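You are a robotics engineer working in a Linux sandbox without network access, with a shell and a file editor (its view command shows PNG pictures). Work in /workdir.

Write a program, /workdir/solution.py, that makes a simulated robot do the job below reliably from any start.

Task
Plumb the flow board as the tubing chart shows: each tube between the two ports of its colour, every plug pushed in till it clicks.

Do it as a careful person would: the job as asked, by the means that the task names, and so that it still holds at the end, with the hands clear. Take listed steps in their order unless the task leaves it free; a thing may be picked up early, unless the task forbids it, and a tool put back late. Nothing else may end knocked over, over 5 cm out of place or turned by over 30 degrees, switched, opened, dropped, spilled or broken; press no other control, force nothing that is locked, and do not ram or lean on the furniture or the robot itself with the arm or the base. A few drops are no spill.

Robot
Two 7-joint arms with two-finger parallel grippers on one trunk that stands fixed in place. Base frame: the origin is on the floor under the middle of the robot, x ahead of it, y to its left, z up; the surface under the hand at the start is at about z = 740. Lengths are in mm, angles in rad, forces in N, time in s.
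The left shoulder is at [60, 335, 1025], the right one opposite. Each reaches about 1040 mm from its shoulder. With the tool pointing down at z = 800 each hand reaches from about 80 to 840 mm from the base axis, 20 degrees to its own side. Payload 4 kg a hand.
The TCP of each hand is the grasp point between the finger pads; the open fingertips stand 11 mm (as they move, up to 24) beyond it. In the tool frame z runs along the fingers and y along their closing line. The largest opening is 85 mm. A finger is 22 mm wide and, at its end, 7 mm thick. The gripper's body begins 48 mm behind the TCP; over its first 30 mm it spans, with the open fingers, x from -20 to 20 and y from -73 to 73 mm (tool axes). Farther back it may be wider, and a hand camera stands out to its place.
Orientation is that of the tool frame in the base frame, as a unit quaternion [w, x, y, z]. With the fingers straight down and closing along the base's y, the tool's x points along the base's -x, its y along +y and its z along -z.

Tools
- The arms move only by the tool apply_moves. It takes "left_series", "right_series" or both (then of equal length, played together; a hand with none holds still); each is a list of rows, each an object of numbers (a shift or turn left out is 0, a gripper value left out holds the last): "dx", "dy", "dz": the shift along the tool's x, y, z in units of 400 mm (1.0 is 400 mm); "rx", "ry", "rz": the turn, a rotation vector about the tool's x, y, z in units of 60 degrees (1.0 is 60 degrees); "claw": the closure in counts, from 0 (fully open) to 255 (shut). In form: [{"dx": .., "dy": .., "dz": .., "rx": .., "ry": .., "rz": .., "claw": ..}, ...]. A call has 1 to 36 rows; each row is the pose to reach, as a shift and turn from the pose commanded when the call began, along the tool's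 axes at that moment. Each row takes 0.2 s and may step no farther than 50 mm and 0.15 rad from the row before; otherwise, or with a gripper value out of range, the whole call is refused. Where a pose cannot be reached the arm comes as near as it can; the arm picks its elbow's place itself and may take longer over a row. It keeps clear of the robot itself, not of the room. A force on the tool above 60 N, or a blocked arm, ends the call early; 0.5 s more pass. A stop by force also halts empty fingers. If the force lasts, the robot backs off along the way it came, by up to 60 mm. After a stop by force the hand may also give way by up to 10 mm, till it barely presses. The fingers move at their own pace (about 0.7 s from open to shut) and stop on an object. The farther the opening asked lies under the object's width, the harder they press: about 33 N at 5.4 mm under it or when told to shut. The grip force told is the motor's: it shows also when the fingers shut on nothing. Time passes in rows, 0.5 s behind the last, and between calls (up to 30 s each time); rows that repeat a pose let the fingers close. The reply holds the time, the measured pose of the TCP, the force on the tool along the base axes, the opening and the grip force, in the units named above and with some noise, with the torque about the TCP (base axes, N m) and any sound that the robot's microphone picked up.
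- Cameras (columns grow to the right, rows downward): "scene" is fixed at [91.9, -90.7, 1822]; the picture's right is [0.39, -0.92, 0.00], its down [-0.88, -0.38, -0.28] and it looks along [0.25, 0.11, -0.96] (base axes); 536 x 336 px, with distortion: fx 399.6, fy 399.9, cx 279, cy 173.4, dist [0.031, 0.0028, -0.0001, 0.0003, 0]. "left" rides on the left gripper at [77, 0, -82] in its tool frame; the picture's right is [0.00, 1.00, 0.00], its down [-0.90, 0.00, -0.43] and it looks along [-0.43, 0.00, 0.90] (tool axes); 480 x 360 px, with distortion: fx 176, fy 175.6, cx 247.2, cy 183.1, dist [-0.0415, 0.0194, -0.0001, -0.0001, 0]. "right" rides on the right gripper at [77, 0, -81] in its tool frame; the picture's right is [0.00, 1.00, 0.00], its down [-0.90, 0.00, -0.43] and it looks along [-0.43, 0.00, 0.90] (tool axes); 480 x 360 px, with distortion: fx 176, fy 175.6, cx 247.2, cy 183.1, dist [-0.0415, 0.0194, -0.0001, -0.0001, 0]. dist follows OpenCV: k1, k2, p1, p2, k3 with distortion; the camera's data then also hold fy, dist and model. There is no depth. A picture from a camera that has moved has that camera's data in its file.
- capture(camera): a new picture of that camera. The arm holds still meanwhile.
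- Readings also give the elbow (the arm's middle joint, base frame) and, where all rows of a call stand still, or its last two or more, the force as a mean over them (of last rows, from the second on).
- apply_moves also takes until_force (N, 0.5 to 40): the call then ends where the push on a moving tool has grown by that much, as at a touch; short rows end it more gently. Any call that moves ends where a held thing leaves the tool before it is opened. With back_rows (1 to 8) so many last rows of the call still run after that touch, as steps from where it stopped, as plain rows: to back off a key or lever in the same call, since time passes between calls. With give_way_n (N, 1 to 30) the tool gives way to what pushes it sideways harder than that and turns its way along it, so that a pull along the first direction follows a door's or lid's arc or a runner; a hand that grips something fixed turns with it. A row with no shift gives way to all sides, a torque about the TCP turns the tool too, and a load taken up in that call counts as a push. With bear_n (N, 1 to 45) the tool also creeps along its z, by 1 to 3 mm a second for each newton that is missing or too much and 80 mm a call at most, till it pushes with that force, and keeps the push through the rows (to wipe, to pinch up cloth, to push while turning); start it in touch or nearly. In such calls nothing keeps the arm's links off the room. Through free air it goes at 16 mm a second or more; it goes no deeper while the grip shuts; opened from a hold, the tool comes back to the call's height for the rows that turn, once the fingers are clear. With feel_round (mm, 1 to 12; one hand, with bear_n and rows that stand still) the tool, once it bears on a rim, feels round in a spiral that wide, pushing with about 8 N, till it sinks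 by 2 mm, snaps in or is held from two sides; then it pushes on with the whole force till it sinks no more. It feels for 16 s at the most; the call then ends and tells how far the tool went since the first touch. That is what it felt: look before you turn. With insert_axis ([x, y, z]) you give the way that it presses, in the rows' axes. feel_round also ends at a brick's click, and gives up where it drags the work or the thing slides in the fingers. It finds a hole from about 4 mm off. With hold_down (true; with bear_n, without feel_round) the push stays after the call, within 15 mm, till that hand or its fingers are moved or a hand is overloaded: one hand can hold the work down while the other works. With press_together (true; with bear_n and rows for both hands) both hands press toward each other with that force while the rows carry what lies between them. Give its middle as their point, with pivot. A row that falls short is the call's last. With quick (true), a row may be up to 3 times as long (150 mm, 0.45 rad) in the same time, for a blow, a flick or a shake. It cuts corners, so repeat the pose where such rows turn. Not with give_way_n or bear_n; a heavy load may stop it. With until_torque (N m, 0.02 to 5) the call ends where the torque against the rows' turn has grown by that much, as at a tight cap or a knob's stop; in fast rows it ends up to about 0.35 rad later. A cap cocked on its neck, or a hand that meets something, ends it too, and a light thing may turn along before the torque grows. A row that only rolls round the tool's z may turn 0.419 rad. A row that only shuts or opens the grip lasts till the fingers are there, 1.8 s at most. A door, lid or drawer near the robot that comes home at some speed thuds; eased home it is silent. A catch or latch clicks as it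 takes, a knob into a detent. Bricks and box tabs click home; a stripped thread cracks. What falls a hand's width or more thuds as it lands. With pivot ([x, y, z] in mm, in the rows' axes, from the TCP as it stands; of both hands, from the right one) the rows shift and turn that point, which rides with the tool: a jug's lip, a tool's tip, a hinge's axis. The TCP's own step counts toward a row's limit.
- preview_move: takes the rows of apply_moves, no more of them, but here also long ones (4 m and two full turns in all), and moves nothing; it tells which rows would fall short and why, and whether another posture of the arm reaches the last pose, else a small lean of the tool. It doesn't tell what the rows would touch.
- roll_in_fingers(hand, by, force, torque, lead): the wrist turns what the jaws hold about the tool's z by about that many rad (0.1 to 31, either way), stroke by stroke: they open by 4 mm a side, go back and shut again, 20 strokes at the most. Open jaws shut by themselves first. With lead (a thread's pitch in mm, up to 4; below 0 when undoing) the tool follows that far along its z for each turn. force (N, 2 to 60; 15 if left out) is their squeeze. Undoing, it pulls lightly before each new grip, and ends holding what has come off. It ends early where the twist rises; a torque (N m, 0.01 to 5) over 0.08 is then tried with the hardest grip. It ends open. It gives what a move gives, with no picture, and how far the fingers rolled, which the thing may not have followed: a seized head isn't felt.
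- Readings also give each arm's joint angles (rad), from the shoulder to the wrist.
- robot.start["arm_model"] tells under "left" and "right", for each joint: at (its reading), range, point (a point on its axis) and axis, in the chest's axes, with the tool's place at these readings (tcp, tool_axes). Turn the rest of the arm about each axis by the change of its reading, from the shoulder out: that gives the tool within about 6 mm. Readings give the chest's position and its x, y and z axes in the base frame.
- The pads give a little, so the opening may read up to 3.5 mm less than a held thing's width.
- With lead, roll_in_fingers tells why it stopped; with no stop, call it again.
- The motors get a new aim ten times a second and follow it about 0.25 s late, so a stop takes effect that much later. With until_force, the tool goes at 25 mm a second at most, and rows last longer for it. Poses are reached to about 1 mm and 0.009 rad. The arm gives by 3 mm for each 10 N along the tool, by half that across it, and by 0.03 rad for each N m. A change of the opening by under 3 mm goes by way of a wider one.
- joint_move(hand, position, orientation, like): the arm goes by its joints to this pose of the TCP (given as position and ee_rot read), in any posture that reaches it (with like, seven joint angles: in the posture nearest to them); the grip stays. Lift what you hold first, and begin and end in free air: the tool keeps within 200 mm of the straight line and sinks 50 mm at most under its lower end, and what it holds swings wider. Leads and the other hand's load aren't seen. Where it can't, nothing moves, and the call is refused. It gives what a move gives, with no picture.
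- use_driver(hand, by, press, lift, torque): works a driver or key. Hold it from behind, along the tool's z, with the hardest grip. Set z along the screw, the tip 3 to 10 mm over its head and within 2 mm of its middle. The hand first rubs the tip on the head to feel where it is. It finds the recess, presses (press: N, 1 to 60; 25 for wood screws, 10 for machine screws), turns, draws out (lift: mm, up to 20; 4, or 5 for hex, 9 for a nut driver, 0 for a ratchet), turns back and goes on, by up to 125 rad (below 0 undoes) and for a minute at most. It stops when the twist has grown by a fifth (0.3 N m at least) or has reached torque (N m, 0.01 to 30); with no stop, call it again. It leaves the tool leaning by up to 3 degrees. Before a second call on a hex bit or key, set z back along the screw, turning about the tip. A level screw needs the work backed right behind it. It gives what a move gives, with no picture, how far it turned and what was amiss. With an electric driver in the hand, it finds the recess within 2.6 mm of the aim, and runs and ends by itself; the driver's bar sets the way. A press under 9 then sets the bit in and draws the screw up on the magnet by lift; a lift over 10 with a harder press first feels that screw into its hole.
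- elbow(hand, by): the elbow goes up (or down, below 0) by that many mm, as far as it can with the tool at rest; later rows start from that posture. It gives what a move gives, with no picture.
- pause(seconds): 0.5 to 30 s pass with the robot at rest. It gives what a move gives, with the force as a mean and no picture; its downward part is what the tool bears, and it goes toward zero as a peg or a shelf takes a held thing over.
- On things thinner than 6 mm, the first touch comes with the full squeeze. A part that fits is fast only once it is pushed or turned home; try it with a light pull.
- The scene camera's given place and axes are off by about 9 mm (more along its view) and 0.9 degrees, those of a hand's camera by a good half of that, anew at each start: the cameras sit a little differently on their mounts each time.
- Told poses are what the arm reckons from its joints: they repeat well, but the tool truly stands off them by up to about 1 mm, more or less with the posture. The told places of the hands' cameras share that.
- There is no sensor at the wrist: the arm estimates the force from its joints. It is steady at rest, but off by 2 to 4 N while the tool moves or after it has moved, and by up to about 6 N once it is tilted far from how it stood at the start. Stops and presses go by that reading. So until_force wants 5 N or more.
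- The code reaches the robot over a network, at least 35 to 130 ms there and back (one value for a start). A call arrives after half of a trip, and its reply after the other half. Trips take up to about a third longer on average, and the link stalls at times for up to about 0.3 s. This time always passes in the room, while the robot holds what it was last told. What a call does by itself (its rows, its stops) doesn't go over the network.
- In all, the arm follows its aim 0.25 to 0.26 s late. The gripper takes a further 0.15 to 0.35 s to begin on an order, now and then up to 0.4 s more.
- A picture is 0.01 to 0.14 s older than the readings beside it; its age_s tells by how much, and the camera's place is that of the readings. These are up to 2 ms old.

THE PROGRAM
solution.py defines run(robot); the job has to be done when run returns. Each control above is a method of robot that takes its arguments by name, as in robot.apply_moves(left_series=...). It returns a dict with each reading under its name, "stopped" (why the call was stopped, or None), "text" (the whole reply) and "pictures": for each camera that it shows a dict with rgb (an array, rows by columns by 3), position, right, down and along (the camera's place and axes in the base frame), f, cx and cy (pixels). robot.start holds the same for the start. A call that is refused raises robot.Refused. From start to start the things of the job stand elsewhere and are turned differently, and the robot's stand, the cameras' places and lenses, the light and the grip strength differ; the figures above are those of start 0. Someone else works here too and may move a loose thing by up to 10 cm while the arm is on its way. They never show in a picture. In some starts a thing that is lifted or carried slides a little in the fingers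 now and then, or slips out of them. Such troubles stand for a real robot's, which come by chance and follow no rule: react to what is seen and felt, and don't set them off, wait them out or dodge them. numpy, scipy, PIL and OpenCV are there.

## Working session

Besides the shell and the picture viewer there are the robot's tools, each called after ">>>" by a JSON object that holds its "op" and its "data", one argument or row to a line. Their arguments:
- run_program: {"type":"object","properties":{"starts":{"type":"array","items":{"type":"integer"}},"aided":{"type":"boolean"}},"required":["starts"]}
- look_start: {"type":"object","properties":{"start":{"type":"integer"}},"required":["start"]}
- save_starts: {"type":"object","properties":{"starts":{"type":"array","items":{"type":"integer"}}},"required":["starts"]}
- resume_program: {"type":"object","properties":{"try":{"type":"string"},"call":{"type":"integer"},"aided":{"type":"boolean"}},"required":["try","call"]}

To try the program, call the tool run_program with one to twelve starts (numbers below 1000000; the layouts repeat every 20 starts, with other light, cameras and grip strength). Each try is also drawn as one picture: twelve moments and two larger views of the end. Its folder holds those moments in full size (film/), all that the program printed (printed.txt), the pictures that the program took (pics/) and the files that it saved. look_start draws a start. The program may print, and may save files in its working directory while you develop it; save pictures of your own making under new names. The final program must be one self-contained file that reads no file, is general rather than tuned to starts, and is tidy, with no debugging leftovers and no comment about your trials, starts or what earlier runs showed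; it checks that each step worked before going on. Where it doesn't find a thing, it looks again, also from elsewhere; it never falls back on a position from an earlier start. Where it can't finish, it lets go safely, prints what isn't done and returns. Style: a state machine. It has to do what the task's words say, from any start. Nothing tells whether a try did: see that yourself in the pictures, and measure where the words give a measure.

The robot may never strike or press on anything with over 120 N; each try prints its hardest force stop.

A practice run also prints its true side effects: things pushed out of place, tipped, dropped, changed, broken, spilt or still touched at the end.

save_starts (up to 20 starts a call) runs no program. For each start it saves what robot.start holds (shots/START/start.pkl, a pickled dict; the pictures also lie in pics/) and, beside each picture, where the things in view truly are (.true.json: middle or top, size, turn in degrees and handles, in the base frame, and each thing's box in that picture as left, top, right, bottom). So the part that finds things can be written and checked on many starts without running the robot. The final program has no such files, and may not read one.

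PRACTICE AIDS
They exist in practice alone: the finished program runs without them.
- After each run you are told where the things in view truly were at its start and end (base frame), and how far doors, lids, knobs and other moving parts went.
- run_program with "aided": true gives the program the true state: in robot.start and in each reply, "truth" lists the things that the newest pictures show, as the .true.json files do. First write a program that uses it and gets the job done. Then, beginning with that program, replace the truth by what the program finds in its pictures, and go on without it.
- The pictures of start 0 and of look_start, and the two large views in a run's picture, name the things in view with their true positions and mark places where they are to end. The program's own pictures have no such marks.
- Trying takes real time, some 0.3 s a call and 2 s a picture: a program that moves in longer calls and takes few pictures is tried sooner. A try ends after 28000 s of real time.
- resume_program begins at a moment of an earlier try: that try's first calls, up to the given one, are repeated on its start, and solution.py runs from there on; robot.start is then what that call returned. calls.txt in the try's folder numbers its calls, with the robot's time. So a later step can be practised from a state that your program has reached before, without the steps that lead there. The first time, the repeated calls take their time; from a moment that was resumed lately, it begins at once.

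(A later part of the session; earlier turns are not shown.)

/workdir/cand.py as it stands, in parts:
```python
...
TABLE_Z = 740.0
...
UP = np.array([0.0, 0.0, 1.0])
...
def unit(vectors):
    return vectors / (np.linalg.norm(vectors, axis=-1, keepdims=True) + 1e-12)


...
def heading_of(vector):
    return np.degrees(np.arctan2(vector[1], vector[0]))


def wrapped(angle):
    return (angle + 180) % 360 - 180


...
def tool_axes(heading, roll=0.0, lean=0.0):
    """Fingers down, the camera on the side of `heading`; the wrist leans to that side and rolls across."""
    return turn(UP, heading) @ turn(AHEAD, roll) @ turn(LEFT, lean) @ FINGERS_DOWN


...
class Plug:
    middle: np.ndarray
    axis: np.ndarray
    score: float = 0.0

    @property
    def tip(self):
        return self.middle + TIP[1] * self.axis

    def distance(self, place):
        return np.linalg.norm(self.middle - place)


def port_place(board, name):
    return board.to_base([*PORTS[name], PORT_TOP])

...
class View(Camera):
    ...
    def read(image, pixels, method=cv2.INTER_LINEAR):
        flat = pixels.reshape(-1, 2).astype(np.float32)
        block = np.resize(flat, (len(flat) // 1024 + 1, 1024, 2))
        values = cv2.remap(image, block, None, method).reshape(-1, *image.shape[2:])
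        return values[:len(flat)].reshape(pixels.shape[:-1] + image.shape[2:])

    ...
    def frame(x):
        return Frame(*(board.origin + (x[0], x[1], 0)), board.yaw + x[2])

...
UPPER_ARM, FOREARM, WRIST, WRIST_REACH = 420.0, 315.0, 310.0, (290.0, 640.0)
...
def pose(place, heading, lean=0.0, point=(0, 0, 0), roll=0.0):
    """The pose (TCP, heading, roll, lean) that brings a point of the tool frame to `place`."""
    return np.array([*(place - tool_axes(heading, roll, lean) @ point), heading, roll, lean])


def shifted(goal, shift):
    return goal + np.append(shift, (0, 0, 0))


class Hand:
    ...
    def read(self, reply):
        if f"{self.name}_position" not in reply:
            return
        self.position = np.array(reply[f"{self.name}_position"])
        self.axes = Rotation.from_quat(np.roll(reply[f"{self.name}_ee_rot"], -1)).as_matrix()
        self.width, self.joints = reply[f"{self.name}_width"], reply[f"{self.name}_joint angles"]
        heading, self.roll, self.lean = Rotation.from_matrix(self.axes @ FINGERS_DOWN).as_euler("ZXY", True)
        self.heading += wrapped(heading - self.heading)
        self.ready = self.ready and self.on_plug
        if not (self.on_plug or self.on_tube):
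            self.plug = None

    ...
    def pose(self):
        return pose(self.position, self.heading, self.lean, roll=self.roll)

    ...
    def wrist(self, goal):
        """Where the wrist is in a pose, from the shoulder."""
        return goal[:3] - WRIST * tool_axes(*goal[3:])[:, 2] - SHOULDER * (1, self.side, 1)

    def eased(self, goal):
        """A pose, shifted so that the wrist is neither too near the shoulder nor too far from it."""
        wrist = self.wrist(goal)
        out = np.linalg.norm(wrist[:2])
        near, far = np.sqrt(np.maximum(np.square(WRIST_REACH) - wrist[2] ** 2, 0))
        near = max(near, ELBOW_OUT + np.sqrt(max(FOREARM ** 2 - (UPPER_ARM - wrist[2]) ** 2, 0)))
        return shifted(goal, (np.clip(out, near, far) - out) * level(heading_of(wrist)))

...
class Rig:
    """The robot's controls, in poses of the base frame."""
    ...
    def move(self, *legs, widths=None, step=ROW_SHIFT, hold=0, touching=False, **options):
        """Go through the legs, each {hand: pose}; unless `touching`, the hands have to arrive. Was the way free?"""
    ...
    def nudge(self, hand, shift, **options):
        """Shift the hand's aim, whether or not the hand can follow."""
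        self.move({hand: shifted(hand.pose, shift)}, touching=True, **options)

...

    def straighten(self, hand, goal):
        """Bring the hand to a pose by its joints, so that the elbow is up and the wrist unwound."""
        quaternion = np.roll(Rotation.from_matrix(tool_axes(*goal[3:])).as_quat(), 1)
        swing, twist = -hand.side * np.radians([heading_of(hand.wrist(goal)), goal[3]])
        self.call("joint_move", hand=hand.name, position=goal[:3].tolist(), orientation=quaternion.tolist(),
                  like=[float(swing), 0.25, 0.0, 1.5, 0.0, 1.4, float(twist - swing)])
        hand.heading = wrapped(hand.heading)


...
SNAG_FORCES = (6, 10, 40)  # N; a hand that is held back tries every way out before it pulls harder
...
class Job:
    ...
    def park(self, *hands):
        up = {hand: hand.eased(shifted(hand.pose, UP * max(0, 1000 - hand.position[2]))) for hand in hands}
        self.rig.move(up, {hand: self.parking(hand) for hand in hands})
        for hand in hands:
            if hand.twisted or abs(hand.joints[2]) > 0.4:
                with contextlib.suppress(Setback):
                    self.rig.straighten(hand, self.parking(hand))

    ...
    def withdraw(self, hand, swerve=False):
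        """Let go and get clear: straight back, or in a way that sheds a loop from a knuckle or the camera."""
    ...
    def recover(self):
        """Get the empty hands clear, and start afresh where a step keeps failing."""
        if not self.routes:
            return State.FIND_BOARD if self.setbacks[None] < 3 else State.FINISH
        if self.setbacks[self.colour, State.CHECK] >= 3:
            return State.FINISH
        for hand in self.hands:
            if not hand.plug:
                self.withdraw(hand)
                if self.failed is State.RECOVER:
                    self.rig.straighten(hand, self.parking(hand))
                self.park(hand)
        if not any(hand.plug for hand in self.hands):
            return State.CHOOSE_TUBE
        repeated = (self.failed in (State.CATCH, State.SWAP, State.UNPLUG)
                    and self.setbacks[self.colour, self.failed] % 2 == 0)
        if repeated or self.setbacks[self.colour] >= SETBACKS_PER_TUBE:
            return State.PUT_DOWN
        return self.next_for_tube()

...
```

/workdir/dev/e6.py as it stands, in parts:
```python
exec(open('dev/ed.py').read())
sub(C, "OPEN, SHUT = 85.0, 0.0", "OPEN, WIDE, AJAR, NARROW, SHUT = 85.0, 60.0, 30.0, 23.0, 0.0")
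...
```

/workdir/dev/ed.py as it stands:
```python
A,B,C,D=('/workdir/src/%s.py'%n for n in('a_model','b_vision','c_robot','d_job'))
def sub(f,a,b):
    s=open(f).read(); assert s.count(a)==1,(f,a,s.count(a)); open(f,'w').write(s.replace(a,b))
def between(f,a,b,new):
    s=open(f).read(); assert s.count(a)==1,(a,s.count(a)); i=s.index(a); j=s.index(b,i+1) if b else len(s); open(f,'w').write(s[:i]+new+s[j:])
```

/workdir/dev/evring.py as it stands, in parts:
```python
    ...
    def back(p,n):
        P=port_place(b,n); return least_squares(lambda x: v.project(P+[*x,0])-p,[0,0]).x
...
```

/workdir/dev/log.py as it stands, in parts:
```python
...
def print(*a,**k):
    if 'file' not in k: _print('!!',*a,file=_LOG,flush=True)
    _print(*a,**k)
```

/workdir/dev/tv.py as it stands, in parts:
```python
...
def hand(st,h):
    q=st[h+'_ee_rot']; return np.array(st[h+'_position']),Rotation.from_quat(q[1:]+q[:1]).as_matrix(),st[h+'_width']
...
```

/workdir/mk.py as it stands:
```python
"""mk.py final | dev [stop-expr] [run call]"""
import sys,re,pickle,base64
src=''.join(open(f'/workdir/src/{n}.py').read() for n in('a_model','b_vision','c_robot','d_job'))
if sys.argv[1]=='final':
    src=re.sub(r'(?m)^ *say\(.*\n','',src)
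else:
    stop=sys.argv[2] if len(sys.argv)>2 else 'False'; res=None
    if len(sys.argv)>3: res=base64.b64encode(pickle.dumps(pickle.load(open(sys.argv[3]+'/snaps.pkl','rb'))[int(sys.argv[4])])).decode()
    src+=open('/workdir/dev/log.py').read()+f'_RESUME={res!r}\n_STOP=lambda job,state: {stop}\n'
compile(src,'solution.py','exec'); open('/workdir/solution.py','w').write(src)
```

```bash
cd /workdir; python - <<'E'
exec(open('dev/ed.py').read())
sub(C, '''        self.position = np.array(reply[f"{self.name}_position"])
''', '''        self.position, self.elbow = np.array([reply[f"{self.name}_position"], reply[f"{self.name}_elbow"]])
''')
sub(C, '''    @property
    def twisted(self):
        """Whether the elbow has swung far round or the wrist has flipped."""
        return abs(self.joints[2]) > 1.5 or self.joints[5] < 0
''', '''    @property
    def flipped(self):
        """Whether the wrist is bent backward."""
        return self.joints[5] < 0

    @property
    def twisted(self):
        """Whether the elbow has swung far round or the wrist has flipped."""
        return abs(self.joints[2]) > 1.5 or self.flipped
''')
between(C, "    def straighten(self, hand, goal):", None, '''    def joint_move(self, hand, goal, posture):
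        quaternion = np.roll(Rotation.from_matrix(tool_axes(*goal[3:])).as_quat(), 1)
        self.call("joint_move", hand=hand.name, position=goal[:3].tolist(), orientation=quaternion.tolist(),
                  like=np.radians(posture).tolist())

    def bend_wrist(self, hand, axis, angle):
        """Swing the tool round the wrist, about an axis of the tool frame."""
        rows = [dict(zip(("rx", "ry", "rz"), map(float, axis * part / 60))) for part in np.linspace(0, angle, 30)]
        self.call("apply_moves", **{f"{hand.name}_series": rows}, pivot=[0, 0, -WRIST])

    def unflip(self, hand):
        """Stretch the wrist till it is nearly straight, turn it over and bend it back."""
        axis = unit(np.cross((0, 0, 1), (hand.position - hand.elbow) @ hand.axes))
        angle = max(-np.degrees(hand.joints[5]) - 20, 0)
        self.bend_wrist(hand, axis, angle)
        *arm, forearm, bend, flange = np.degrees(hand.joints)
        try:
            self.joint_move(hand, hand.pose, [*arm, wrapped(forearm + 180), -bend, wrapped(flange + 180)])
        finally:
            self.bend_wrist(hand, axis, -angle)

    def straighten(self, hand, goal):
        """Bring the hand to a pose by its joints, so that the elbow is up and the wrist unwound."""
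        if hand.flipped:
            self.unflip(hand)
        swing, twist = -hand.side * np.array([heading_of(hand.wrist(goal)), goal[3]])
        self.joint_move(hand, goal, [swing, 14, 0, 86, 0, 80, twist - swing])
        hand.heading = wrapped(hand.heading)
''')
sub(D, '''            try:
                self.withdraw(hand)
                self.park(hand)
''', '''            try:
                if hand.plug:
                    self.rig.nudge(hand, min(TABLE_Z + 100 - hand.position[2], 0) * UP, until_force=SNAG_FORCES[0])
                self.withdraw(hand)
                self.park(hand)
''')
E
python mk.py final; cp solution.py cand.py
cat > dev/probe7.py <<'E'

def run(robot):
    rig = Rig(robot); L, R = rig.hands
    orig = rig.call
    def call(control, **a):
        r = orig(control, **a)
        print("   ", control, r["time"], R.pose.round(), R.joints, R.width, r.get("heard"), (r["stopped"] or "")[:70], "out of reach" in r["text"])
        return r
    rig.call = call
    print(R.pose.round(), R.joints)
    try:
        if R.position[2] < 1000:
            rig.move({R: shifted(R.pose, 60 * UP)}, {R: R.eased(pose(np.append(R.position[:2], 1087), R.heading))}, touching=True)
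        rig.straighten(R, R.eased(pose(R.position, np.clip(R.heading, -90, 90))))
    except Setback as e:
        print(e)
E
cat cand.py dev/probe7.py > solution.py
```

```text
(no output)
```

>>> {"op": "resume_program", "data": {
  "try": "runs/048_start317",
  "call": 267
}}

```text
start 317: the program ran to its end; ended at 515 s after 3 calls; force stops 0; side effects: flow red tube b is still touched; picture: runs/052_start317/film.png
truly, at the start (base frame, mm): red tube middle [496.0, -171.0, 744.0]; red tube plug middle [398.0, -163.0, 747.0], turned 105.0 degrees; red tube plug middle [415.0, -227.0, 747.0], turned 105.0 degrees; yellow tube middle [517.0, -213.0, 743.0]; yellow tube plug middle [521.0, -55.0, 747.0], turned 81.0 degrees; yellow tube plug middle [513.0, -371.0, 747.0], turned 176.0 degrees; blue tube middle [398.0, -337.0, 743.0]; blue tube plug middle [301.0, -329.0, 747.0], turned 103.0 degrees; blue tube plug middle [318.0, -392.0, 747.0], turned 103.0 degrees; green tube middle [472.0, 435.0, 743.0]; green tube plug middle [375.0, 450.0, 747.0], turned 99.0 degrees; green tube plug middle [388.0, 385.0, 747.0], turned 99.0 degrees; black tube middle [529.0, 323.0, 743.0]; black tube plug middle [433.0, 343.0, 747.0], turned 96.0 degrees; black tube plug middle [442.0, 278.0, 747.0], turned 96.0 degrees; flow board middle [391.0, 50.0, 762.0], turned -88.0 degrees
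truly, at the end (base frame, mm): red tube middle [436.0, -233.0, 945.0]; red tube plug middle [375.0, -349.0, 844.0], turned 170.0 degrees; red tube plug middle [444.0, -185.0, 1066.0], turned -154.0 degrees; yellow tube middle [386.0, 126.0, 873.0]; yellow tube plug middle [401.0, 128.0, 795.0], turned 75.0 degrees; yellow tube plug middle [402.0, 81.0, 795.0], turned -72.0 degrees; blue tube middle [374.0, 19.0, 843.0]; blue tube plug middle [452.0, 32.0, 796.0], turned -71.0 degrees; blue tube plug middle [356.0, 79.0, 795.0], turned 49.0 degrees; green tube middle [384.0, -106.0, 843.0]; green tube plug middle [457.0, -93.0, 795.0], turned -55.0 degrees; green tube plug middle [380.0, -36.0, 795.0], turned 69.0 degrees; black tube middle [323.0, -77.0, 852.0]; black tube plug middle [324.0, 7.0, 795.0], turned 71.0 degrees; black tube plug middle [381.0, -81.0, 795.0], turned -93.0 degrees; tubing chart middle [709.0, -76.0, 873.0], turned -79.0 degrees
[ 448. -183. 1087.   29.    0.   -0.] [-0.443, 0.719, -1.625, 1.419, -2.41, -1.716, 2.581]
    apply_moves 508.0 [ 588.   85. 1335.   55.   32.  -76.] [-0.408, 0.845, -1.796, 1.417, -2.058, -0.483, 2.34] 13.5 None  False
    apply_moves 514.6 [ 447. -183. 1087.   29.    0.   -0.] [-0.443, 0.726, -1.634, 1.419, -2.407, -1.723, 2.576] 13.5 None  False
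joint_move was refused: it found no way there; nothing moved
```

>>> {"op": "resume_program", "data": {
  "try": "runs/048_start317",
  "call": 268
}}

```text
start 317: the program ran to its end; ended at 517 s after 3 calls; force stops 0; side effects: flow red tube b is still touched; picture: runs/053_start317/film.png
truly, at the start (base frame, mm): red tube middle [496.0, -171.0, 744.0]; red tube plug middle [398.0, -163.0, 747.0], turned 105.0 degrees; red tube plug middle [415.0, -227.0, 747.0], turned 105.0 degrees; yellow tube middle [517.0, -213.0, 743.0]; yellow tube plug middle [521.0, -55.0, 747.0], turned 81.0 degrees; yellow tube plug middle [513.0, -371.0, 747.0], turned 176.0 degrees; blue tube middle [398.0, -337.0, 743.0]; blue tube plug middle [301.0, -329.0, 747.0], turned 103.0 degrees; blue tube plug middle [318.0, -392.0, 747.0], turned 103.0 degrees; green tube middle [472.0, 435.0, 743.0]; green tube plug middle [375.0, 450.0, 747.0], turned 99.0 degrees; green tube plug middle [388.0, 385.0, 747.0], turned 99.0 degrees; black tube middle [529.0, 323.0, 743.0]; black tube plug middle [433.0, 343.0, 747.0], turned 96.0 degrees; black tube plug middle [442.0, 278.0, 747.0], turned 96.0 degrees; flow board middle [391.0, 50.0, 762.0], turned -88.0 degrees
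truly, at the end (base frame, mm): red tube middle [422.0, -151.0, 1072.0]; red tube plug middle [452.0, -155.0, 906.0], turned -109.0 degrees; red tube plug middle [409.0, -182.0, 1209.0], turned -117.0 degrees; yellow tube middle [386.0, 126.0, 873.0]; yellow tube plug middle [401.0, 128.0, 795.0], turned 75.0 degrees; yellow tube plug middle [402.0, 81.0, 795.0], turned -72.0 degrees; blue tube middle [374.0, 19.0, 843.0]; blue tube plug middle [452.0, 32.0, 796.0], turned -71.0 degrees; blue tube plug middle [356.0, 79.0, 795.0], turned 49.0 degrees; green tube middle [384.0, -106.0, 843.0]; green tube plug middle [457.0, -93.0, 795.0], turned -55.0 degrees; green tube plug middle [380.0, -36.0, 795.0], turned 69.0 degrees; black tube middle [323.0, -77.0, 852.0]; black tube plug middle [324.0, 7.0, 795.0], turned 71.0 degrees; black tube plug middle [381.0, -81.0, 795.0], turned -93.0 degrees; flow board middle [391.0, 50.0, 762.0], turned -88.0 degrees
[ 408. -184. 1230.   72.   -0.  -18.] [-0.469, 0.873, -2.339, 1.25, -2.21, -2.047, 3.063]
    apply_moves 510.4 [ 439.    0. 1657.   79.    3. -115.] [-0.239, 1.004, -2.602, 1.251, -1.651, -0.628, 2.808] 13.5 None  False
    apply_moves 517.0 [ 408. -185. 1230.   72.    0.  -18.] [-0.468, 0.873, -2.34, 1.25, -2.211, -2.051, 3.063] 13.5 None  False
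joint_move was refused: it found no way there; nothing moved
```

```bash
cd /workdir && cp final_v9.py solution.py && wc -l src/*.py && diff -r src src_v9
```

```text
  202 src/a_model.py
  424 src/b_vision.py
  223 src/c_robot.py
  655 src/d_job.py
 1504 total
diff -r src/c_robot.py src_v9/c_robot.py
41c41
<         self.position, self.elbow = np.array([reply[f"{self.name}_position"], reply[f"{self.name}_elbow"]])
---
>         self.position = np.array(reply[f"{self.name}_position"])
63,67d62
<     def flipped(self):
<         """Whether the wrist is bent backward."""
<         return self.joints[5] < 0
< 
<     @property
70c65
<         return abs(self.joints[2]) > 1.5 or self.flipped
---
>         return abs(self.joints[2]) > 1.5 or self.joints[5] < 0
196,216d190
<     def joint_move(self, hand, goal, posture):
<         quaternion = np.roll(Rotation.from_matrix(tool_axes(*goal[3:])).as_quat(), 1)
<         self.call("joint_move", hand=hand.name, position=goal[:3].tolist(), orientation=quaternion.tolist(),
<                   like=np.radians(posture).tolist())
< 
<     def bend_wrist(self, hand, axis, angle):
<         """Swing the tool round the wrist, about an axis of the tool frame."""
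<         rows = [dict(zip(("rx", "ry", "rz"), map(float, axis * part / 60))) for part in np.linspace(0, angle, 30)]
<         self.call("apply_moves", **{f"{hand.name}_series": rows}, pivot=[0, 0, -WRIST])
< 
<     def unflip(self, hand):
<         """Stretch the wrist till it is nearly straight, turn it over and bend it back."""
<         axis = unit(np.cross((0, 0, 1), (hand.position - hand.elbow) @ hand.axes))
<         angle = max(-np.degrees(hand.joints[5]) - 20, 0)
<         self.bend_wrist(hand, axis, angle)
<         *arm, forearm, bend, flange = np.degrees(hand.joints)
<         try:
<             self.joint_move(hand, hand.pose, [*arm, wrapped(forearm + 180), -bend, wrapped(flange + 180)])
<         finally:
<             self.bend_wrist(hand, axis, -angle)
< 
219,222c193,196
<         if hand.flipped:
<             self.unflip(hand)
<         swing, twist = -hand.side * np.array([heading_of(hand.wrist(goal)), goal[3]])
<         self.joint_move(hand, goal, [swing, 14, 0, 86, 0, 80, twist - swing])
---
>         quaternion = np.roll(Rotation.from_matrix(tool_axes(*goal[3:])).as_quat(), 1)
>         swing, twist = -hand.side * np.radians([heading_of(hand.wrist(goal)), goal[3]])
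>         self.call("joint_move", hand=hand.name, position=goal[:3].tolist(), orientation=quaternion.tolist(),
>                   like=[float(swing), 0.25, 0.0, 1.5, 0.0, 1.4, float(twist - swing)])
diff -r src/d_job.py src_v9/d_job.py
640,641d639
<                 if hand.plug:
<                     self.rig.nudge(hand, min(TABLE_Z + 100 - hand.position[2], 0) * UP, until_force=SNAG_FORCES[0])
```

```bash
cd /workdir && cat src/d_job.py
```

```text
# ---------------------------------------------------------------- the job

PARK_Z, PARK_ASIDE = 1070.0, 290.0
BENCH_HALF = 590.0
CARRY_STEP, PAIR_STEP = 26.0, 13.0
# Ways to take a lying plug: the camera toward its tip (1) or its tube (-1), the hand's lean,
# the plug's place between the pads, and a bonus. The first way leaves the plug ready.
WAYS = [(1, -48, (-1.5, 0, 25), 0.3), (-1, 0, (-2, 0, 19), 0.06), (-1, 25, (0.5, 0, 22), 0.04),
        (1, 0, (2, 0, 19), 0.02), (-1, -25, (-3, 0, 21), 0.0)]
# Where room is short, the fingers go nearer to the tip, nearer to the neck or on the tube, at a cost.
SHIFTS = {0: 0.0, 9: 0.35, -9: 0.5, -30: 0.6}
# A hanging plug is taken at this height, with this place between the pads and this slant.
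CATCH_Z, CATCH_POINT, CATCH_SLANT = 975.0, (4.0, 0.0, 20.2), 40.0
PORT_HEADING = 70.0
# How far the arm is asked to go beyond where it is held up; it pushes with about 3 N a mm.
LIGHT, GENTLE, FIRM = 3.3, 4.5, 8.0
SNAG_FORCES = (6, 10, 40)  # N; a hand that is held back tries every way out before it pulls harder
SETBACKS_PER_TUBE = 12


class State(Enum):
    FIND_BOARD = auto()
    CALIBRATE = auto()
    READ_CHART = auto()
    CHOOSE_TUBE = auto()
    PICK_UP = auto()
    CATCH = auto()
    SWAP = auto()
    PLUG_IN = auto()
    CHECK = auto()
    RECOVER = auto()
    SEEK_BOARD = auto()
    UNPLUG = auto()
    PRESS_AGAIN = auto()
    PUT_DOWN = auto()
    FINISH = auto()
    DONE = auto()


@dataclass
class Grasp:
    plug: Plug
    way: tuple
    shift: float
    merit: float = 0.0

    def pose(self, hand, above=0.0):
        sense, lean, point, _ = self.way
        heading = hand.side * 40 + wrapped(heading_of(sense * self.plug.axis) - hand.side * 40)
        return pose(self.plug.middle + self.shift * self.plug.axis + above * UP, heading, lean, point)


def catch_pose(plug, heading):
    """The pose for taking a plug that points down, with the gripper clear of its tube."""
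    ahead, aside, up = plug.axis @ turn(UP, heading)
    roll, tilt = np.degrees([np.arctan2(aside, -up), np.arcsin(-ahead)])
    lean = min(CATCH_SLANT + max(tilt, 0), CATCH_SLANT + tilt + 7, 65)
    return pose(plug.middle, heading, lean, CATCH_POINT, np.clip(roll, -35, 35))


def port_pose(hand, place):
    """The pose at which the held plug stands upright with its tip at a place."""
    return pose(place, hand.side * PORT_HEADING, hand.slant, hand.plug.tip)


class Job:
    """The state machine: each state is the method of its name, which returns the next state."""

    def __init__(self, robot):
        self.rig = Rig(robot)
        self.hands = self.rig.hands
        self.board = self.chart = self.routes = self.colour = self.failed = None
        self.seated = set()
        self.setbacks = Counter()  # by tube, and by tube and state
        self.pushes = Counter()  # by port
        self.missed = []  # places at which taking a plug has been tried
        self.hang_z = CATCH_Z
        self.board_sought = False
        self.pops_answered = 0

    def step(self, state):
        try:
            return getattr(self, state.name.lower())()
        except (Setback, ValueError, cv2.error) as setback:
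            print(f"{state.name.lower()} ({self.colour or 'setting up'}): {setback}")
        self.failed = state
        self.setbacks.update([self.colour, (self.colour, state)])
        return State.RECOVER if self.setbacks[self.colour] < SETBACKS_PER_TUBE + 3 else State.FINISH

    def plumbed(self, colour):
        return bool(self.routes) and self.seated.issuperset(self.routes[colour])

    @property
    def waiting(self):
        """The tubes that are neither plumbed nor given up."""
        return [colour for colour in COLOURS if not self.plumbed(colour) and self.setbacks[colour] < SETBACKS_PER_TUBE]

    def next_for_tube(self):
        """The state that brings the tube in work on, from how its two plugs are now."""
        seated = len(self.seated.intersection(self.routes[self.colour]))
        held = sum(hand.plug is not None for hand in self.hands)
        if seated == 2:
            return State.CHOOSE_TUBE
        if seated + sum(hand.ready for hand in self.hands) == 2:
            return State.PLUG_IN
        return State.UNPLUG if seated else (State.PICK_UP, State.CATCH, State.SWAP)[held]

    def parking(self, hand, ahead=0.0, aside=PARK_ASIDE, z=PARK_Z, heading=0.0, lean=0.0):
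        """A pose that is easy for the arm, at about this distance from the board's middle."""
        x, y, _ = self.board.origin
        return hand.eased(pose(np.array([x + ahead, y + hand.side * aside, z]), heading, lean))

    def park(self, *hands):
        up = {hand: hand.eased(shifted(hand.pose, UP * max(0, 1000 - hand.position[2]))) for hand in hands}
        self.rig.move(up, {hand: self.parking(hand) for hand in hands})
        for hand in hands:
            if hand.twisted or abs(hand.joints[2]) > 0.4:
                with contextlib.suppress(Setback):
                    self.rig.straighten(hand, self.parking(hand))

    def loop_middles(self):
        """For each seated tube, the point between the necks of its plugs."""
        return [np.mean([seated_plug(self.board, name).middle for name in self.routes[colour]], axis=0) - NECK[0] * UP
                for colour in COLOURS if self.plumbed(colour)]

    def withdraw(self, hand, swerve=False):
        """Let go and get clear: straight back, or in a way that sheds a loop from a knuckle or the camera."""
        rig = self.rig
        rig.grip(hand, max(hand.width, AJAR))
        if hand.position[2] >= 1040:
            return
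        back, aside, outward = -hand.axes[:, 2], hand.side * LEFT, level(hand.heading)
        start = shifted(hand.pose, 40 * back)
        straight = [60 * back, 40 * aside + 80 * UP]
        off_knuckle = [30 * AHEAD + 20 * UP, 110 * UP, 70 * aside]
        off_camera = [15 * UP - 105 * outward, 120 * UP, 105 * outward + 70 * aside]
        ways = (off_knuckle, off_camera, straight) if swerve else (straight, off_camera, off_knuckle)
        for force, steps in itertools.product(SNAG_FORCES, ways):
            *way, end = (shifted(start, shift) for shift in np.cumsum(steps, axis=0))
            rig.move({hand: start}, step=20, touching=True)
            if rig.move(*({hand: goal} for goal in (*way, hand.eased(end))), step=30, touching=True, until_force=force):
                return
            say("snag", force, len(steps), hand.position - start[:3], rig.look(hand).focal)
        raise Setback(f"the {hand.name} hand is caught")

    def overviews(self):
        """Both hands' views of the table, from one pair of places after the other."""
        self.park(*self.hands)
        for ahead, aside, heading in ((0, PARK_ASIDE, 0), (-20, 110, 60), (0, 430, 30), (90, 200, 0)):
            lookouts = {hand: self.parking(hand, ahead, aside, heading=hand.side * heading) for hand in self.hands}
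            self.rig.move(lookouts, widths=dict.fromkeys(self.hands, OPEN), hold=2)
            views = {hand: self.rig.look(hand) for hand in self.hands}
            if aside == PARK_ASIDE:
                self.follow_board(list(views.values()))
            yield views

    def follow_board(self, views):
        """Take up the board's new place if the views show that it has been moved."""
        here = (*self.board.origin[:2], self.board.yaw)
        guesses = here + lattice(np.arange(-110, 111, 20), np.arange(-110, 111, 20), np.arange(-25, 26, 10))
        seen, quality = find_pattern(views, False, guesses, leeway=(10, 10, 0, 4))
        _, quality_here = find_pattern(views, False, [here], leeway=np.zeros(4))
        moved = max(np.linalg.norm(port_place(seen, name) - port_place(self.board, name)) for name in PORTS)
        say("follow", seen.origin, seen.yaw, quality, quality_here / quality, moved)
        if quality > 0.42 and quality_here < 0.8 * quality:
            print(f"The board has moved by up to {moved:.0f} mm.")
            for hand in self.hands:
                self.board = hand.board = Frame(*seen.origin[:2], hand.board.origin[2], seen.yaw)

    # -- getting to know the place

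    def find_board(self):
        rig = self.rig
        guesses = lattice(np.arange(240, 621, 20), np.arange(-300, 301, 20), np.arange(-120, -59, 12))
        for ahead, aside in ((430, 330), (350, 140), (540, 140)):
            views = [View(rig.capture("scene"))] + [rig.look(hand) for hand in self.hands]
            board, quality = find_pattern(views, False, guesses)
            say("board", board.origin, board.yaw, quality)
            rig.move({hand: shifted(hand.pose, UP * (PARK_Z - hand.position[2])) for hand in self.hands})
            if quality > 0.45:
                self.board = board
                return State.CALIBRATE
            rig.move({hand: pose(np.array([ahead, hand.side * aside, PARK_Z]), 0) for hand in self.hands})
        raise Setback("the board isn't to be seen")

    def calibrate(self):
        for hand in self.hands:
            self.rig.straighten(hand, self.parking(hand))
        for hand in self.hands:
            sightings, colours = [], []
            for heading, lean, distance, aside in ((0, 0, 200, 0), (-50, 0, 130, 0), (35, 25, 110, 0),
                                                   (65, 25, 100, -20), (100, 25, 100, 30), (65, 0, 70, 60)):
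                target = self.board.to_base([-hand.side * aside, 0, 0])
                target[2] = TABLE_Z + PORT_TOP
                self.rig.move({hand: pose(target, hand.side * heading, lean, (30, 0, distance))}, hold=2)
                view = self.rig.look(hand)
                seen, _ = find_pattern([view], False, [(*self.board.origin[:2], self.board.yaw)])
                rings = find_rings(view, seen)
                if len(rings) >= 3:
                    sightings.append((view, rings))
                    colours.append(plate_colour(view, seen))
            self.park(hand)
            if len(sightings) < 4:
                raise Setback(f"the {hand.name} camera doesn't see the ports")
            board, mount, error = calibrate(sightings, self.board)
            say("calibrated", board.origin, board.yaw, mount[:3], np.degrees(mount[3:]), error, len(sightings))
            if error > 0.3:
                raise Setback(f"the {hand.name} camera's views of the ports don't agree")
            grey = np.median(colours, axis=0)
            hand.mount, hand.gains = mount, hand.gains * grey.mean() / grey
            self.board = hand.board = board
        return State.READ_CHART

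    def read_chart(self):
        x, y, _ = self.board.origin
        guesses = lattice(x + np.arange(110, 360, 20), y + np.arange(-300, 301, 20), np.arange(-126, -53, 12))
        for aside, hand in itertools.product((0, 130), self.hands):
            self.rig.move({hand: self.parking(hand, 70, aside, 1050, lean=-48)}, hold=1)
            view = self.rig.look(hand)
            self.park(hand)
            self.chart, quality = find_pattern([view], True, guesses)
            self.routes = read_chart(view, self.chart) if quality > 0.5 else None
            say("chart", self.chart.origin, self.chart.yaw, quality, self.routes)
            if self.routes:
                return State.CHOOSE_TUBE
        raise Setback("the chart can't be read")

    def choose_tube(self):
        """Work from the board's near right to its far left; a tube that can't be got waits for the rest."""
        if self.popped or not self.waiting:
            return State.CHECK
        in_order = sorted(self.waiting, key=lambda colour: sum(v - u for u, v in map(PORTS.get, self.routes[colour])))
        self.colour = min(in_order, key=lambda colour: self.setbacks[colour, State.PICK_UP] // 3)
        return self.next_for_tube()

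    # -- taking a tube from where it lies

    def room(self, goal):
        """How many mm, up to 16, the hand keeps from the board and the chart in a pose."""
        points = goal[:3] + hand_points(NARROW) @ tool_axes(*goal[3:]).T
        by_board, by_chart = self.board.to_local(points), self.chart.to_local(points)
        if np.abs(points[:, 1] - self.board.origin[1]).max() > BENCH_HALF:
            return 0
        heights = (np.maximum(board_height(by_board, gap, self.seated), chart_height(by_chart, 2 * gap + 6))
                   for gap in range(0, 16, 2))
        return 2 * sum(np.all(height <= np.maximum(by_board[:, 2], 0)) for height in heights)

    def among_loops(self, goal):
        """How many mm the hand reaches, in a pose, into the room that the seated tubes may take."""
        points = goal[:3] + hand_points(WIDE) @ tool_axes(*goal[3:]).T
        return max([0] + [LOOP_REACH - np.linalg.norm(points - middle, axis=1).min()
                          for middle in self.loop_middles()])

    def cleared(self, hand, goal, way):
        """An easy pose, shifted along a way till the hand can hook no seated tube."""
        while self.among_loops(hand.eased(goal)):
            goal = shifted(goal, 10 * way)
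        return hand.eased(goal)

    def approach(self, hand, grasp):
        """The poses on the way to just above a plug; the hand turns before it leans, or its wrist would flip."""
        near = grasp.pose(hand, 55)
        return self.cleared(hand, pose(grasp.plug.middle + 150 * UP, near[3]), UP + hand.side * LEFT), near

    def grasps(self, hand, view, plugs):
        """The grasps on these plugs that have room, the most promising first."""
        found = []
        for plug, (shift, cost) in itertools.product(plugs, SHIFTS.items()):
            misses = sum(plug.distance(place) < 22 for place in self.missed)
            merit = min(plug.score, 0.7) - cost - 0.5 * crowding(view, plug, shift) - 0.3 * misses
            for way in WAYS:
                grasp = Grasp(plug, way, shift)
                if room := self.room(grasp.pose(hand)):
                    bonus = way[3] * (-0.2 if misses % 2 else 0.2 if shift else 1)
                    grasp.merit = merit + bonus - 0.6 / room - 0.005 * self.among_loops(grasp.pose(hand))
                    found.append(grasp)
        say("choices", [(p.middle.round(), p.score.round(2)) for p in plugs], [(g.plug.middle.round(), g.way[:2], g.shift, round(g.merit, 2)) for g in sorted(found, key=lambda grasp: -grasp.merit)[:1]])
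        return sorted(found, key=lambda grasp: -grasp.merit)

    def sighted_plugs(self):
        """Places where a plug of the tube in work seems to lie, each with the hand for it."""
        for views in self.overviews():
            sighted = []
            for view in views.values():
                for plug in find_lying(view, self.colour, self.board, self.chart)[:4]:
                    hand = self.hands[int(plug.middle[1] < self.board.origin[1])]
                    if plug.score > 0.15:
                        sighted += [(grasp.merit + plug.score, hand, plug.middle)
                                    for grasp in self.grasps(hand, view, [plug])[:1]]
            for _, hand, place in sorted(sighted, key=lambda entry: -entry[0])[:2]:
< truncated lines 293-368 >
...eak
        return view

    def sight_hanging(self, hand, place):
        """The plug that hangs near a place, and the two views that show it."""
        for *headings, above in ((55, 105, 25), (40, 88, 55), (70, 115, 5)):
            first, second = (pose(place + 70 * level(heading) + above * UP, heading, CATCH_SLANT, CATCH_POINT)
                             for heading in hand.side * np.array(headings))
            self.rig.move({hand: shifted(first, hand.side * 70 * LEFT)}, {hand: first}, widths={hand: OPEN}, hold=3)
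            views = [self.wait_till_still(hand)]
            self.rig.move({hand: second}, hold=1)
            views.append(self.rig.look(hand))
            if not self.rig.other(hand).plug:
                raise Setback("the tube slipped from the hand that held it up")
            plug = find_hanging(views, self.colour, place)
            say("hanging", plug, place)
            if plug and plug.score > 0.36 and plug.distance(place) < 60:
                return plug, views
            if plug and plug.score > 0.3:
                place = plug.middle
        raise Setback("the hanging plug isn't to be seen")

    def catch(self):
        rig = self.rig
        holder = next(hand for hand in self.hands if hand.plug)
        hand, high = rig.other(holder), self.hanging_pose(holder)
        if holder.twisted and holder.position[2] > CATCH_Z:
            with contextlib.suppress(Setback):
                rig.straighten(holder, holder.eased(pose(holder.position, np.clip(holder.heading, -90, 90))))
        aside = np.clip(holder.position[1] - high[1], -220, 220)
        detour = [{holder: holder.eased(shifted(high, aside * LEFT))}] if abs(aside) > 60 else []
        rig.move(*detour, {holder: high}, step=CARRY_STEP)
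        place = self.catch_place(holder)
        for heading in hand.side * np.array([85, 50, 105]):
            plug, views = self.sight_hanging(hand, place)
            goal = catch_pose(plug, heading)
            outside = shifted(goal, 40 * level(heading))
            rig.move({hand: outside}, {hand: goal}, widths={hand: 45}, step=20, hold=1)
            views.append(rig.look(hand))
            now = fit_plug(views[2:], self.colour, plug, SHIFTED)
            across = np.linalg.norm(np.cross(now.middle - plug.middle, unit(plug.middle - views[2].position)))
            say("now", plug, now, across, now.distance(plug.middle))
            if now.score > 0.45 and across < 3 and now.distance(plug.middle) < 9:
                break
            rig.move({hand: outside})
            place = plug.middle
        else:
            raise Setback("the hanging plug doesn't stay between the fingers")
        rig.grip(hand, 26)
        rig.take(hand, sharpen_plug(views, plug, FREE))
        say("held", hand.plug, hand.ready)
        self.hang_z = plug.middle[2]
        say(rig.look(hand).focal)
        if not hand.ready:
            raise Setback(f"the plug sits askew in the {hand.name} hand")
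        return self.next_for_tube()

    def swap(self):
        """The hand with the better hold goes up, and the other lets its plug hang."""
        rig = self.rig
        giver, keeper = sorted(self.hands, key=lambda hand: (hand.ready, hand.on_plug, -hand.position[2]))
        low = np.append(self.catch_place(keeper)[:2], max(self.hang_z, CATCH_Z) + 60) + giver.side * 55 * LEFT
        lean = np.copysign(35, giver.slant)
        rig.move({keeper: self.hanging_pose(keeper), giver: pose(low, giver.heading, lean, giver.plug.middle)},
                 step=PAIR_STEP)
        rig.grip(giver, 50)
        away = shifted(giver.pose, -50 * giver.axes[:, 2])
        rig.move({giver: away}, {giver: shifted(away, giver.side * 90 * LEFT)}, step=CARRY_STEP)
        return self.next_for_tube()

    # -- plugging in

    def port_of(self, hand):
        """The port of the tube in work that lies on this hand's side."""
        return sorted(self.routes[self.colour], key=PORTS.get)[self.hands.index(hand)]

    def plug_in(self):
        """The right hand goes first, so that the left one tips the loop away from the free ports."""
        rig = self.rig
        *followers, hand = [hand for hand in self.hands if hand.ready]
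        name = self.port_of(hand)
        port = port_place(hand.board, name)
        # Come down on the inner side: a tube over the port then goes under the sloping fingers, not under their tips.
        beside = port + sum(other.side * 25 * LEFT for other in followers)
        legs = [{hand: port_pose(hand, beside + height * UP),
                 **{other: port_pose(other, port + (height + 50) * UP + other.side * 165 * LEFT)
                    for other in followers}}
                for height in (150 if followers and np.linalg.norm(hand.tip - port) > 60 else 70, 25)]
        rig.move(*legs, step=PAIR_STEP, hold=1)
        if not (self.sight_ports(hand, port) or self.board_sought):
            return State.SEEK_BOARD
        port, self.board_sought = port_place(hand.board, name), False
        if self.pushes[name]:
            self.sweep(hand, port, hand.heading + (130, 180, 230, 0)[self.pushes[name] % 4])
        self.pushes[name] += 1
        snaps = rig.heard["snap"]
        try:
            self.push_home(hand, port, 5 if self.pushes[name] % 2 else 9, snaps)
        finally:
            if rig.heard["snap"] > snaps:
                self.seated.add(name)
        if name not in self.seated:
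            rig.nudge(hand, 40 * UP, step=10)
            hand.ready = self.pushes[name] % 2 == 1
            raise Setback(f"the plug didn't click in the port '{name}'")
        self.withdraw(hand, swerve=self.beside_loops(hand))
        return self.next_for_tube()

    def beside_loops(self, hand):
        """Whether the hand's way back leads along loops, all on the near side, that a knuckle could catch."""
        loops = np.reshape(self.loop_middles(), (-1, 3)) - hand.position
        return np.any(loops @ level(hand.heading) > 0) and np.all(loops @ AHEAD < -20)

    def sight_ports(self, hand, port):
        """Whether the hand sees a free port near this one; its frame of the board follows what it sees."""
        rings = {name: place for name, place in find_rings(self.rig.look(hand), hand.board, reach=20).items()
                 if name not in self.seated and np.linalg.norm(place - port) < 115}
        say("rings", {name: place - port_place(hand.board, name) for name, place in rings.items()})
        if rings and min(np.linalg.norm(place - port_place(hand.board, name)) for name, place in rings.items()) > 1.8:
            hand.board = aligned(hand.board, rings)
        return bool(rings)

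    def sweep(self, hand, port, heading):
        """Brush aside, with the plug's tip, any tube that lies over the port."""
        way = ((-16, 25), (-16, 3), (22, 3), (0, 8))
        self.rig.move(*({hand: port_pose(hand, port + out * level(heading) + up * UP)} for out, up in way),
                      step=8, touching=True, until_force=12)

    def push_home(self, hand, port, search, snaps):
        """Push the plug in; if there is no new click, feel round for the hole as far as `search`."""
        rig = self.rig
        above = {hand: port_pose(hand, port + 3 * UP)}
        for _ in range(2):
            rig.move(above, step=5, hold=1, touching=True, until_force=12)
        say("above", hand.tip - port)
        self.press(hand, port, GENTLE, snaps)
        if rig.heard["snap"] == snaps:
            say(rig.look(hand).focal)
            rig.move({hand: port_pose(hand, port + (max(hand.tip[2] - port[2], 0) + 3) * UP)}, touching=True)
            rig.nudge(hand, 0 * UP, hold=3, bear_n=12, feel_round=search, insert_axis=hand.plug.axis.tolist())
            say("felt", hand.tip - port)
            self.press(hand, port, FIRM, snaps)

    def press(self, hand, port, limit, snaps):
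        """Push down till the plug doesn't yield: firmly once its tip is in, lightly after the click."""
        rig, aim = self.rig, hand.position[2]
        while hand.position[2] - aim <= limit and port[2] - hand.tip[2] < 18:
            rig.nudge(hand, -3.5 * UP, step=2)
            aim -= 3.5
            say("press", hand.tip - port, hand.position[2] - aim)
            if rig.heard["snap"] > snaps:
                limit = LIGHT
            elif port[2] - hand.tip[2] > 2.5:
                limit = FIRM
        say("pushed", hand.tip - port, rig.heard["snap"] - snaps)
        rig.nudge(hand, max(hand.position[2] - aim - 1, 0) * UP)

    @property
    def popped(self):
        """Whether a plug that counts as seated has been heard to pop, with nothing done about it yet."""
        heard = self.rig.heard
        return len(self.seated) > heard["snap"] - heard["pop"] and heard["pop"] > self.pops_answered

    def check(self):
        """See that every plug still stands in its port."""
        unseen = {name: colour for colour, names in self.routes.items() for name in self.seated.intersection(names)}
        for views in self.overviews():
            for hand, view in views.items():
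                unseen = {name: colour for name, colour in unseen.items()
                          if not shows_plug(view, colour, seated_plug(hand.board, name))}
            if not unseen:
                return State.PRESS_AGAIN if self.popped else State.CHOOSE_TUBE if self.waiting else State.FINISH
        print(f"check: no plug is to be seen in {', '.join(unseen)}")
        self.seated -= set(unseen)
        self.setbacks.update(dict.fromkeys(unseen.values(), 3))
        return State.CHOOSE_TUBE

    # -- when something has gone wrong

    def recover(self):
        """Get the empty hands clear, and start afresh where a step keeps failing."""
        if not self.routes:
            return State.FIND_BOARD if self.setbacks[None] < 3 else State.FINISH
        if self.setbacks[self.colour, State.CHECK] >= 3:
            return State.FINISH
        for hand in self.hands:
            if not hand.plug:
                self.withdraw(hand)
                if self.failed is State.RECOVER:
                    self.rig.straighten(hand, self.parking(hand))
                self.park(hand)
        if not any(hand.plug for hand in self.hands):
            return State.CHOOSE_TUBE
        repeated = (self.failed in (State.CATCH, State.SWAP, State.UNPLUG)
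                    and self.setbacks[self.colour, self.failed] % 2 == 0)
        if repeated or self.setbacks[self.colour] >= SETBACKS_PER_TUBE:
            return State.PUT_DOWN
        return self.next_for_tube()

    def seek_board(self):
        """Look for the board from above: with the empty hand, or with both while they hold the tube."""
        lookers = [hand for hand in self.hands if not hand.plug]
        if lookers:
            self.park(*lookers)
        else:
            lookers = self.hands
            self.rig.move({hand: shifted(hand.pose, 130 * UP) for hand in lookers},
                          {hand: self.parking(hand, 0, 90, heading=hand.side * 50) for hand in lookers},
                          step=PAIR_STEP, hold=1)
        self.follow_board([self.rig.look(hand) for hand in lookers])
        self.board_sought = True
        return State.PLUG_IN

    def take_seated(self, hand):
        """Take the plug in this hand's port; the fingers come down shut, so that no loop gets between them."""
        rig, plug = self.rig, seated_plug(hand.board, self.port_of(hand))
        heading = hand.side * (PORT_HEADING + (0, 25, -25)[self.setbacks[self.colour, State.UNPLUG] % 3])
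        goal = catch_pose(plug, heading)
        outside = shifted(goal, 30 * level(heading) + 20 * UP)
        rig.move({hand: shifted(outside, 40 * level(heading) + 160 * UP)}, {hand: outside}, widths={hand: SHUT})
        rig.grip(hand, AJAR)
        for _ in range(2):
            rig.move({hand: goal}, step=5, touching=True, until_force=12)
        say(rig.look(hand).focal)
        rig.take(hand, plug)

    def unplug(self):
        """Draw the tube's seated plug out again, so that its other plug can be taken anew."""
        rig = self.rig
        hand = next(hand for hand in self.hands if self.port_of(hand) in self.seated)
        other, port = rig.other(hand), port_place(self.board, self.port_of(hand))
        if other.plug:
            rig.move({other: port_pose(other, port + 80 * UP + other.side * 160 * LEFT)}, step=PAIR_STEP)
        else:
            next(self.overviews())
        self.take_seated(hand)
        rig.nudge(hand, 20 * UP, step=4)
        self.seated.remove(self.port_of(hand))
        rig.move({holder: shifted(holder.pose, 130 * UP) for holder in self.hands if holder.plug}, step=PAIR_STEP)
        say(rig.look(hand).focal)
        return self.next_for_tube()

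    def press_again(self):
        """A plug has popped but still stands in its port: push on one after the other till it clicks."""
        for self.colour, hand in itertools.product(COLOURS, self.hands):
            if self.popped and self.port_of(hand) in self.seated:
                with contextlib.suppress(Setback):
                    self.take_seated(hand)
                    self.press(hand, port_place(hand.board, self.port_of(hand)), FIRM, self.rig.heard["snap"])
                self.withdraw(hand, swerve=self.beside_loops(hand))
                self.park(hand)
        self.pops_answered = self.rig.heard["pop"]
        return State.CHECK

    def put_down(self):
        """Let go of the tube: where it is if one end is seated, else on the table beside the board."""
        rig = self.rig
        holders = sorted((hand for hand in self.hands if hand.plug), key=lambda hand: hand.position[2])
        for hand in holders:
            if hand is holders[-1] and not self.seated.intersection(self.routes[self.colour]):
                heading = np.copysign(90, hand.heading)
                way = ((PARK_ASIDE, 1200), (PARK_ASIDE, PARK_Z), (430, TABLE_Z + 50))
                rig.move({hand: hand.eased(shifted(hand.pose, max(1200 - hand.position[2], 0) * UP))},
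                         *({hand: self.parking(hand, 0, aside, z, heading)} for aside, z in way), step=CARRY_STEP)
                self.missed.append(np.append(hand.position[:2], TABLE_Z))
            self.withdraw(hand)
            self.park(hand)
        return State.CHOOSE_TUBE

    def finish(self):
        for hand in self.hands if self.board else ():
            try:
                if hand.plug:
                    self.rig.nudge(hand, min(TABLE_Z + 100 - hand.position[2], 0) * UP, until_force=SNAG_FORCES[0])
                self.withdraw(hand)
                self.park(hand)
            except Setback as setback:
                print(f"finish: {setback}")
        undone = [colour for colour in COLOURS if not self.plumbed(colour)]
        print(f"Not plumbed: {', '.join(undone)}." if undone else "All tubes are plumbed as the chart shows.")
        return State.DONE


def run(robot):
    job = Job(robot)
    state = State.FIND_BOARD
    while state is not State.DONE:
        state = job.step(state)
```

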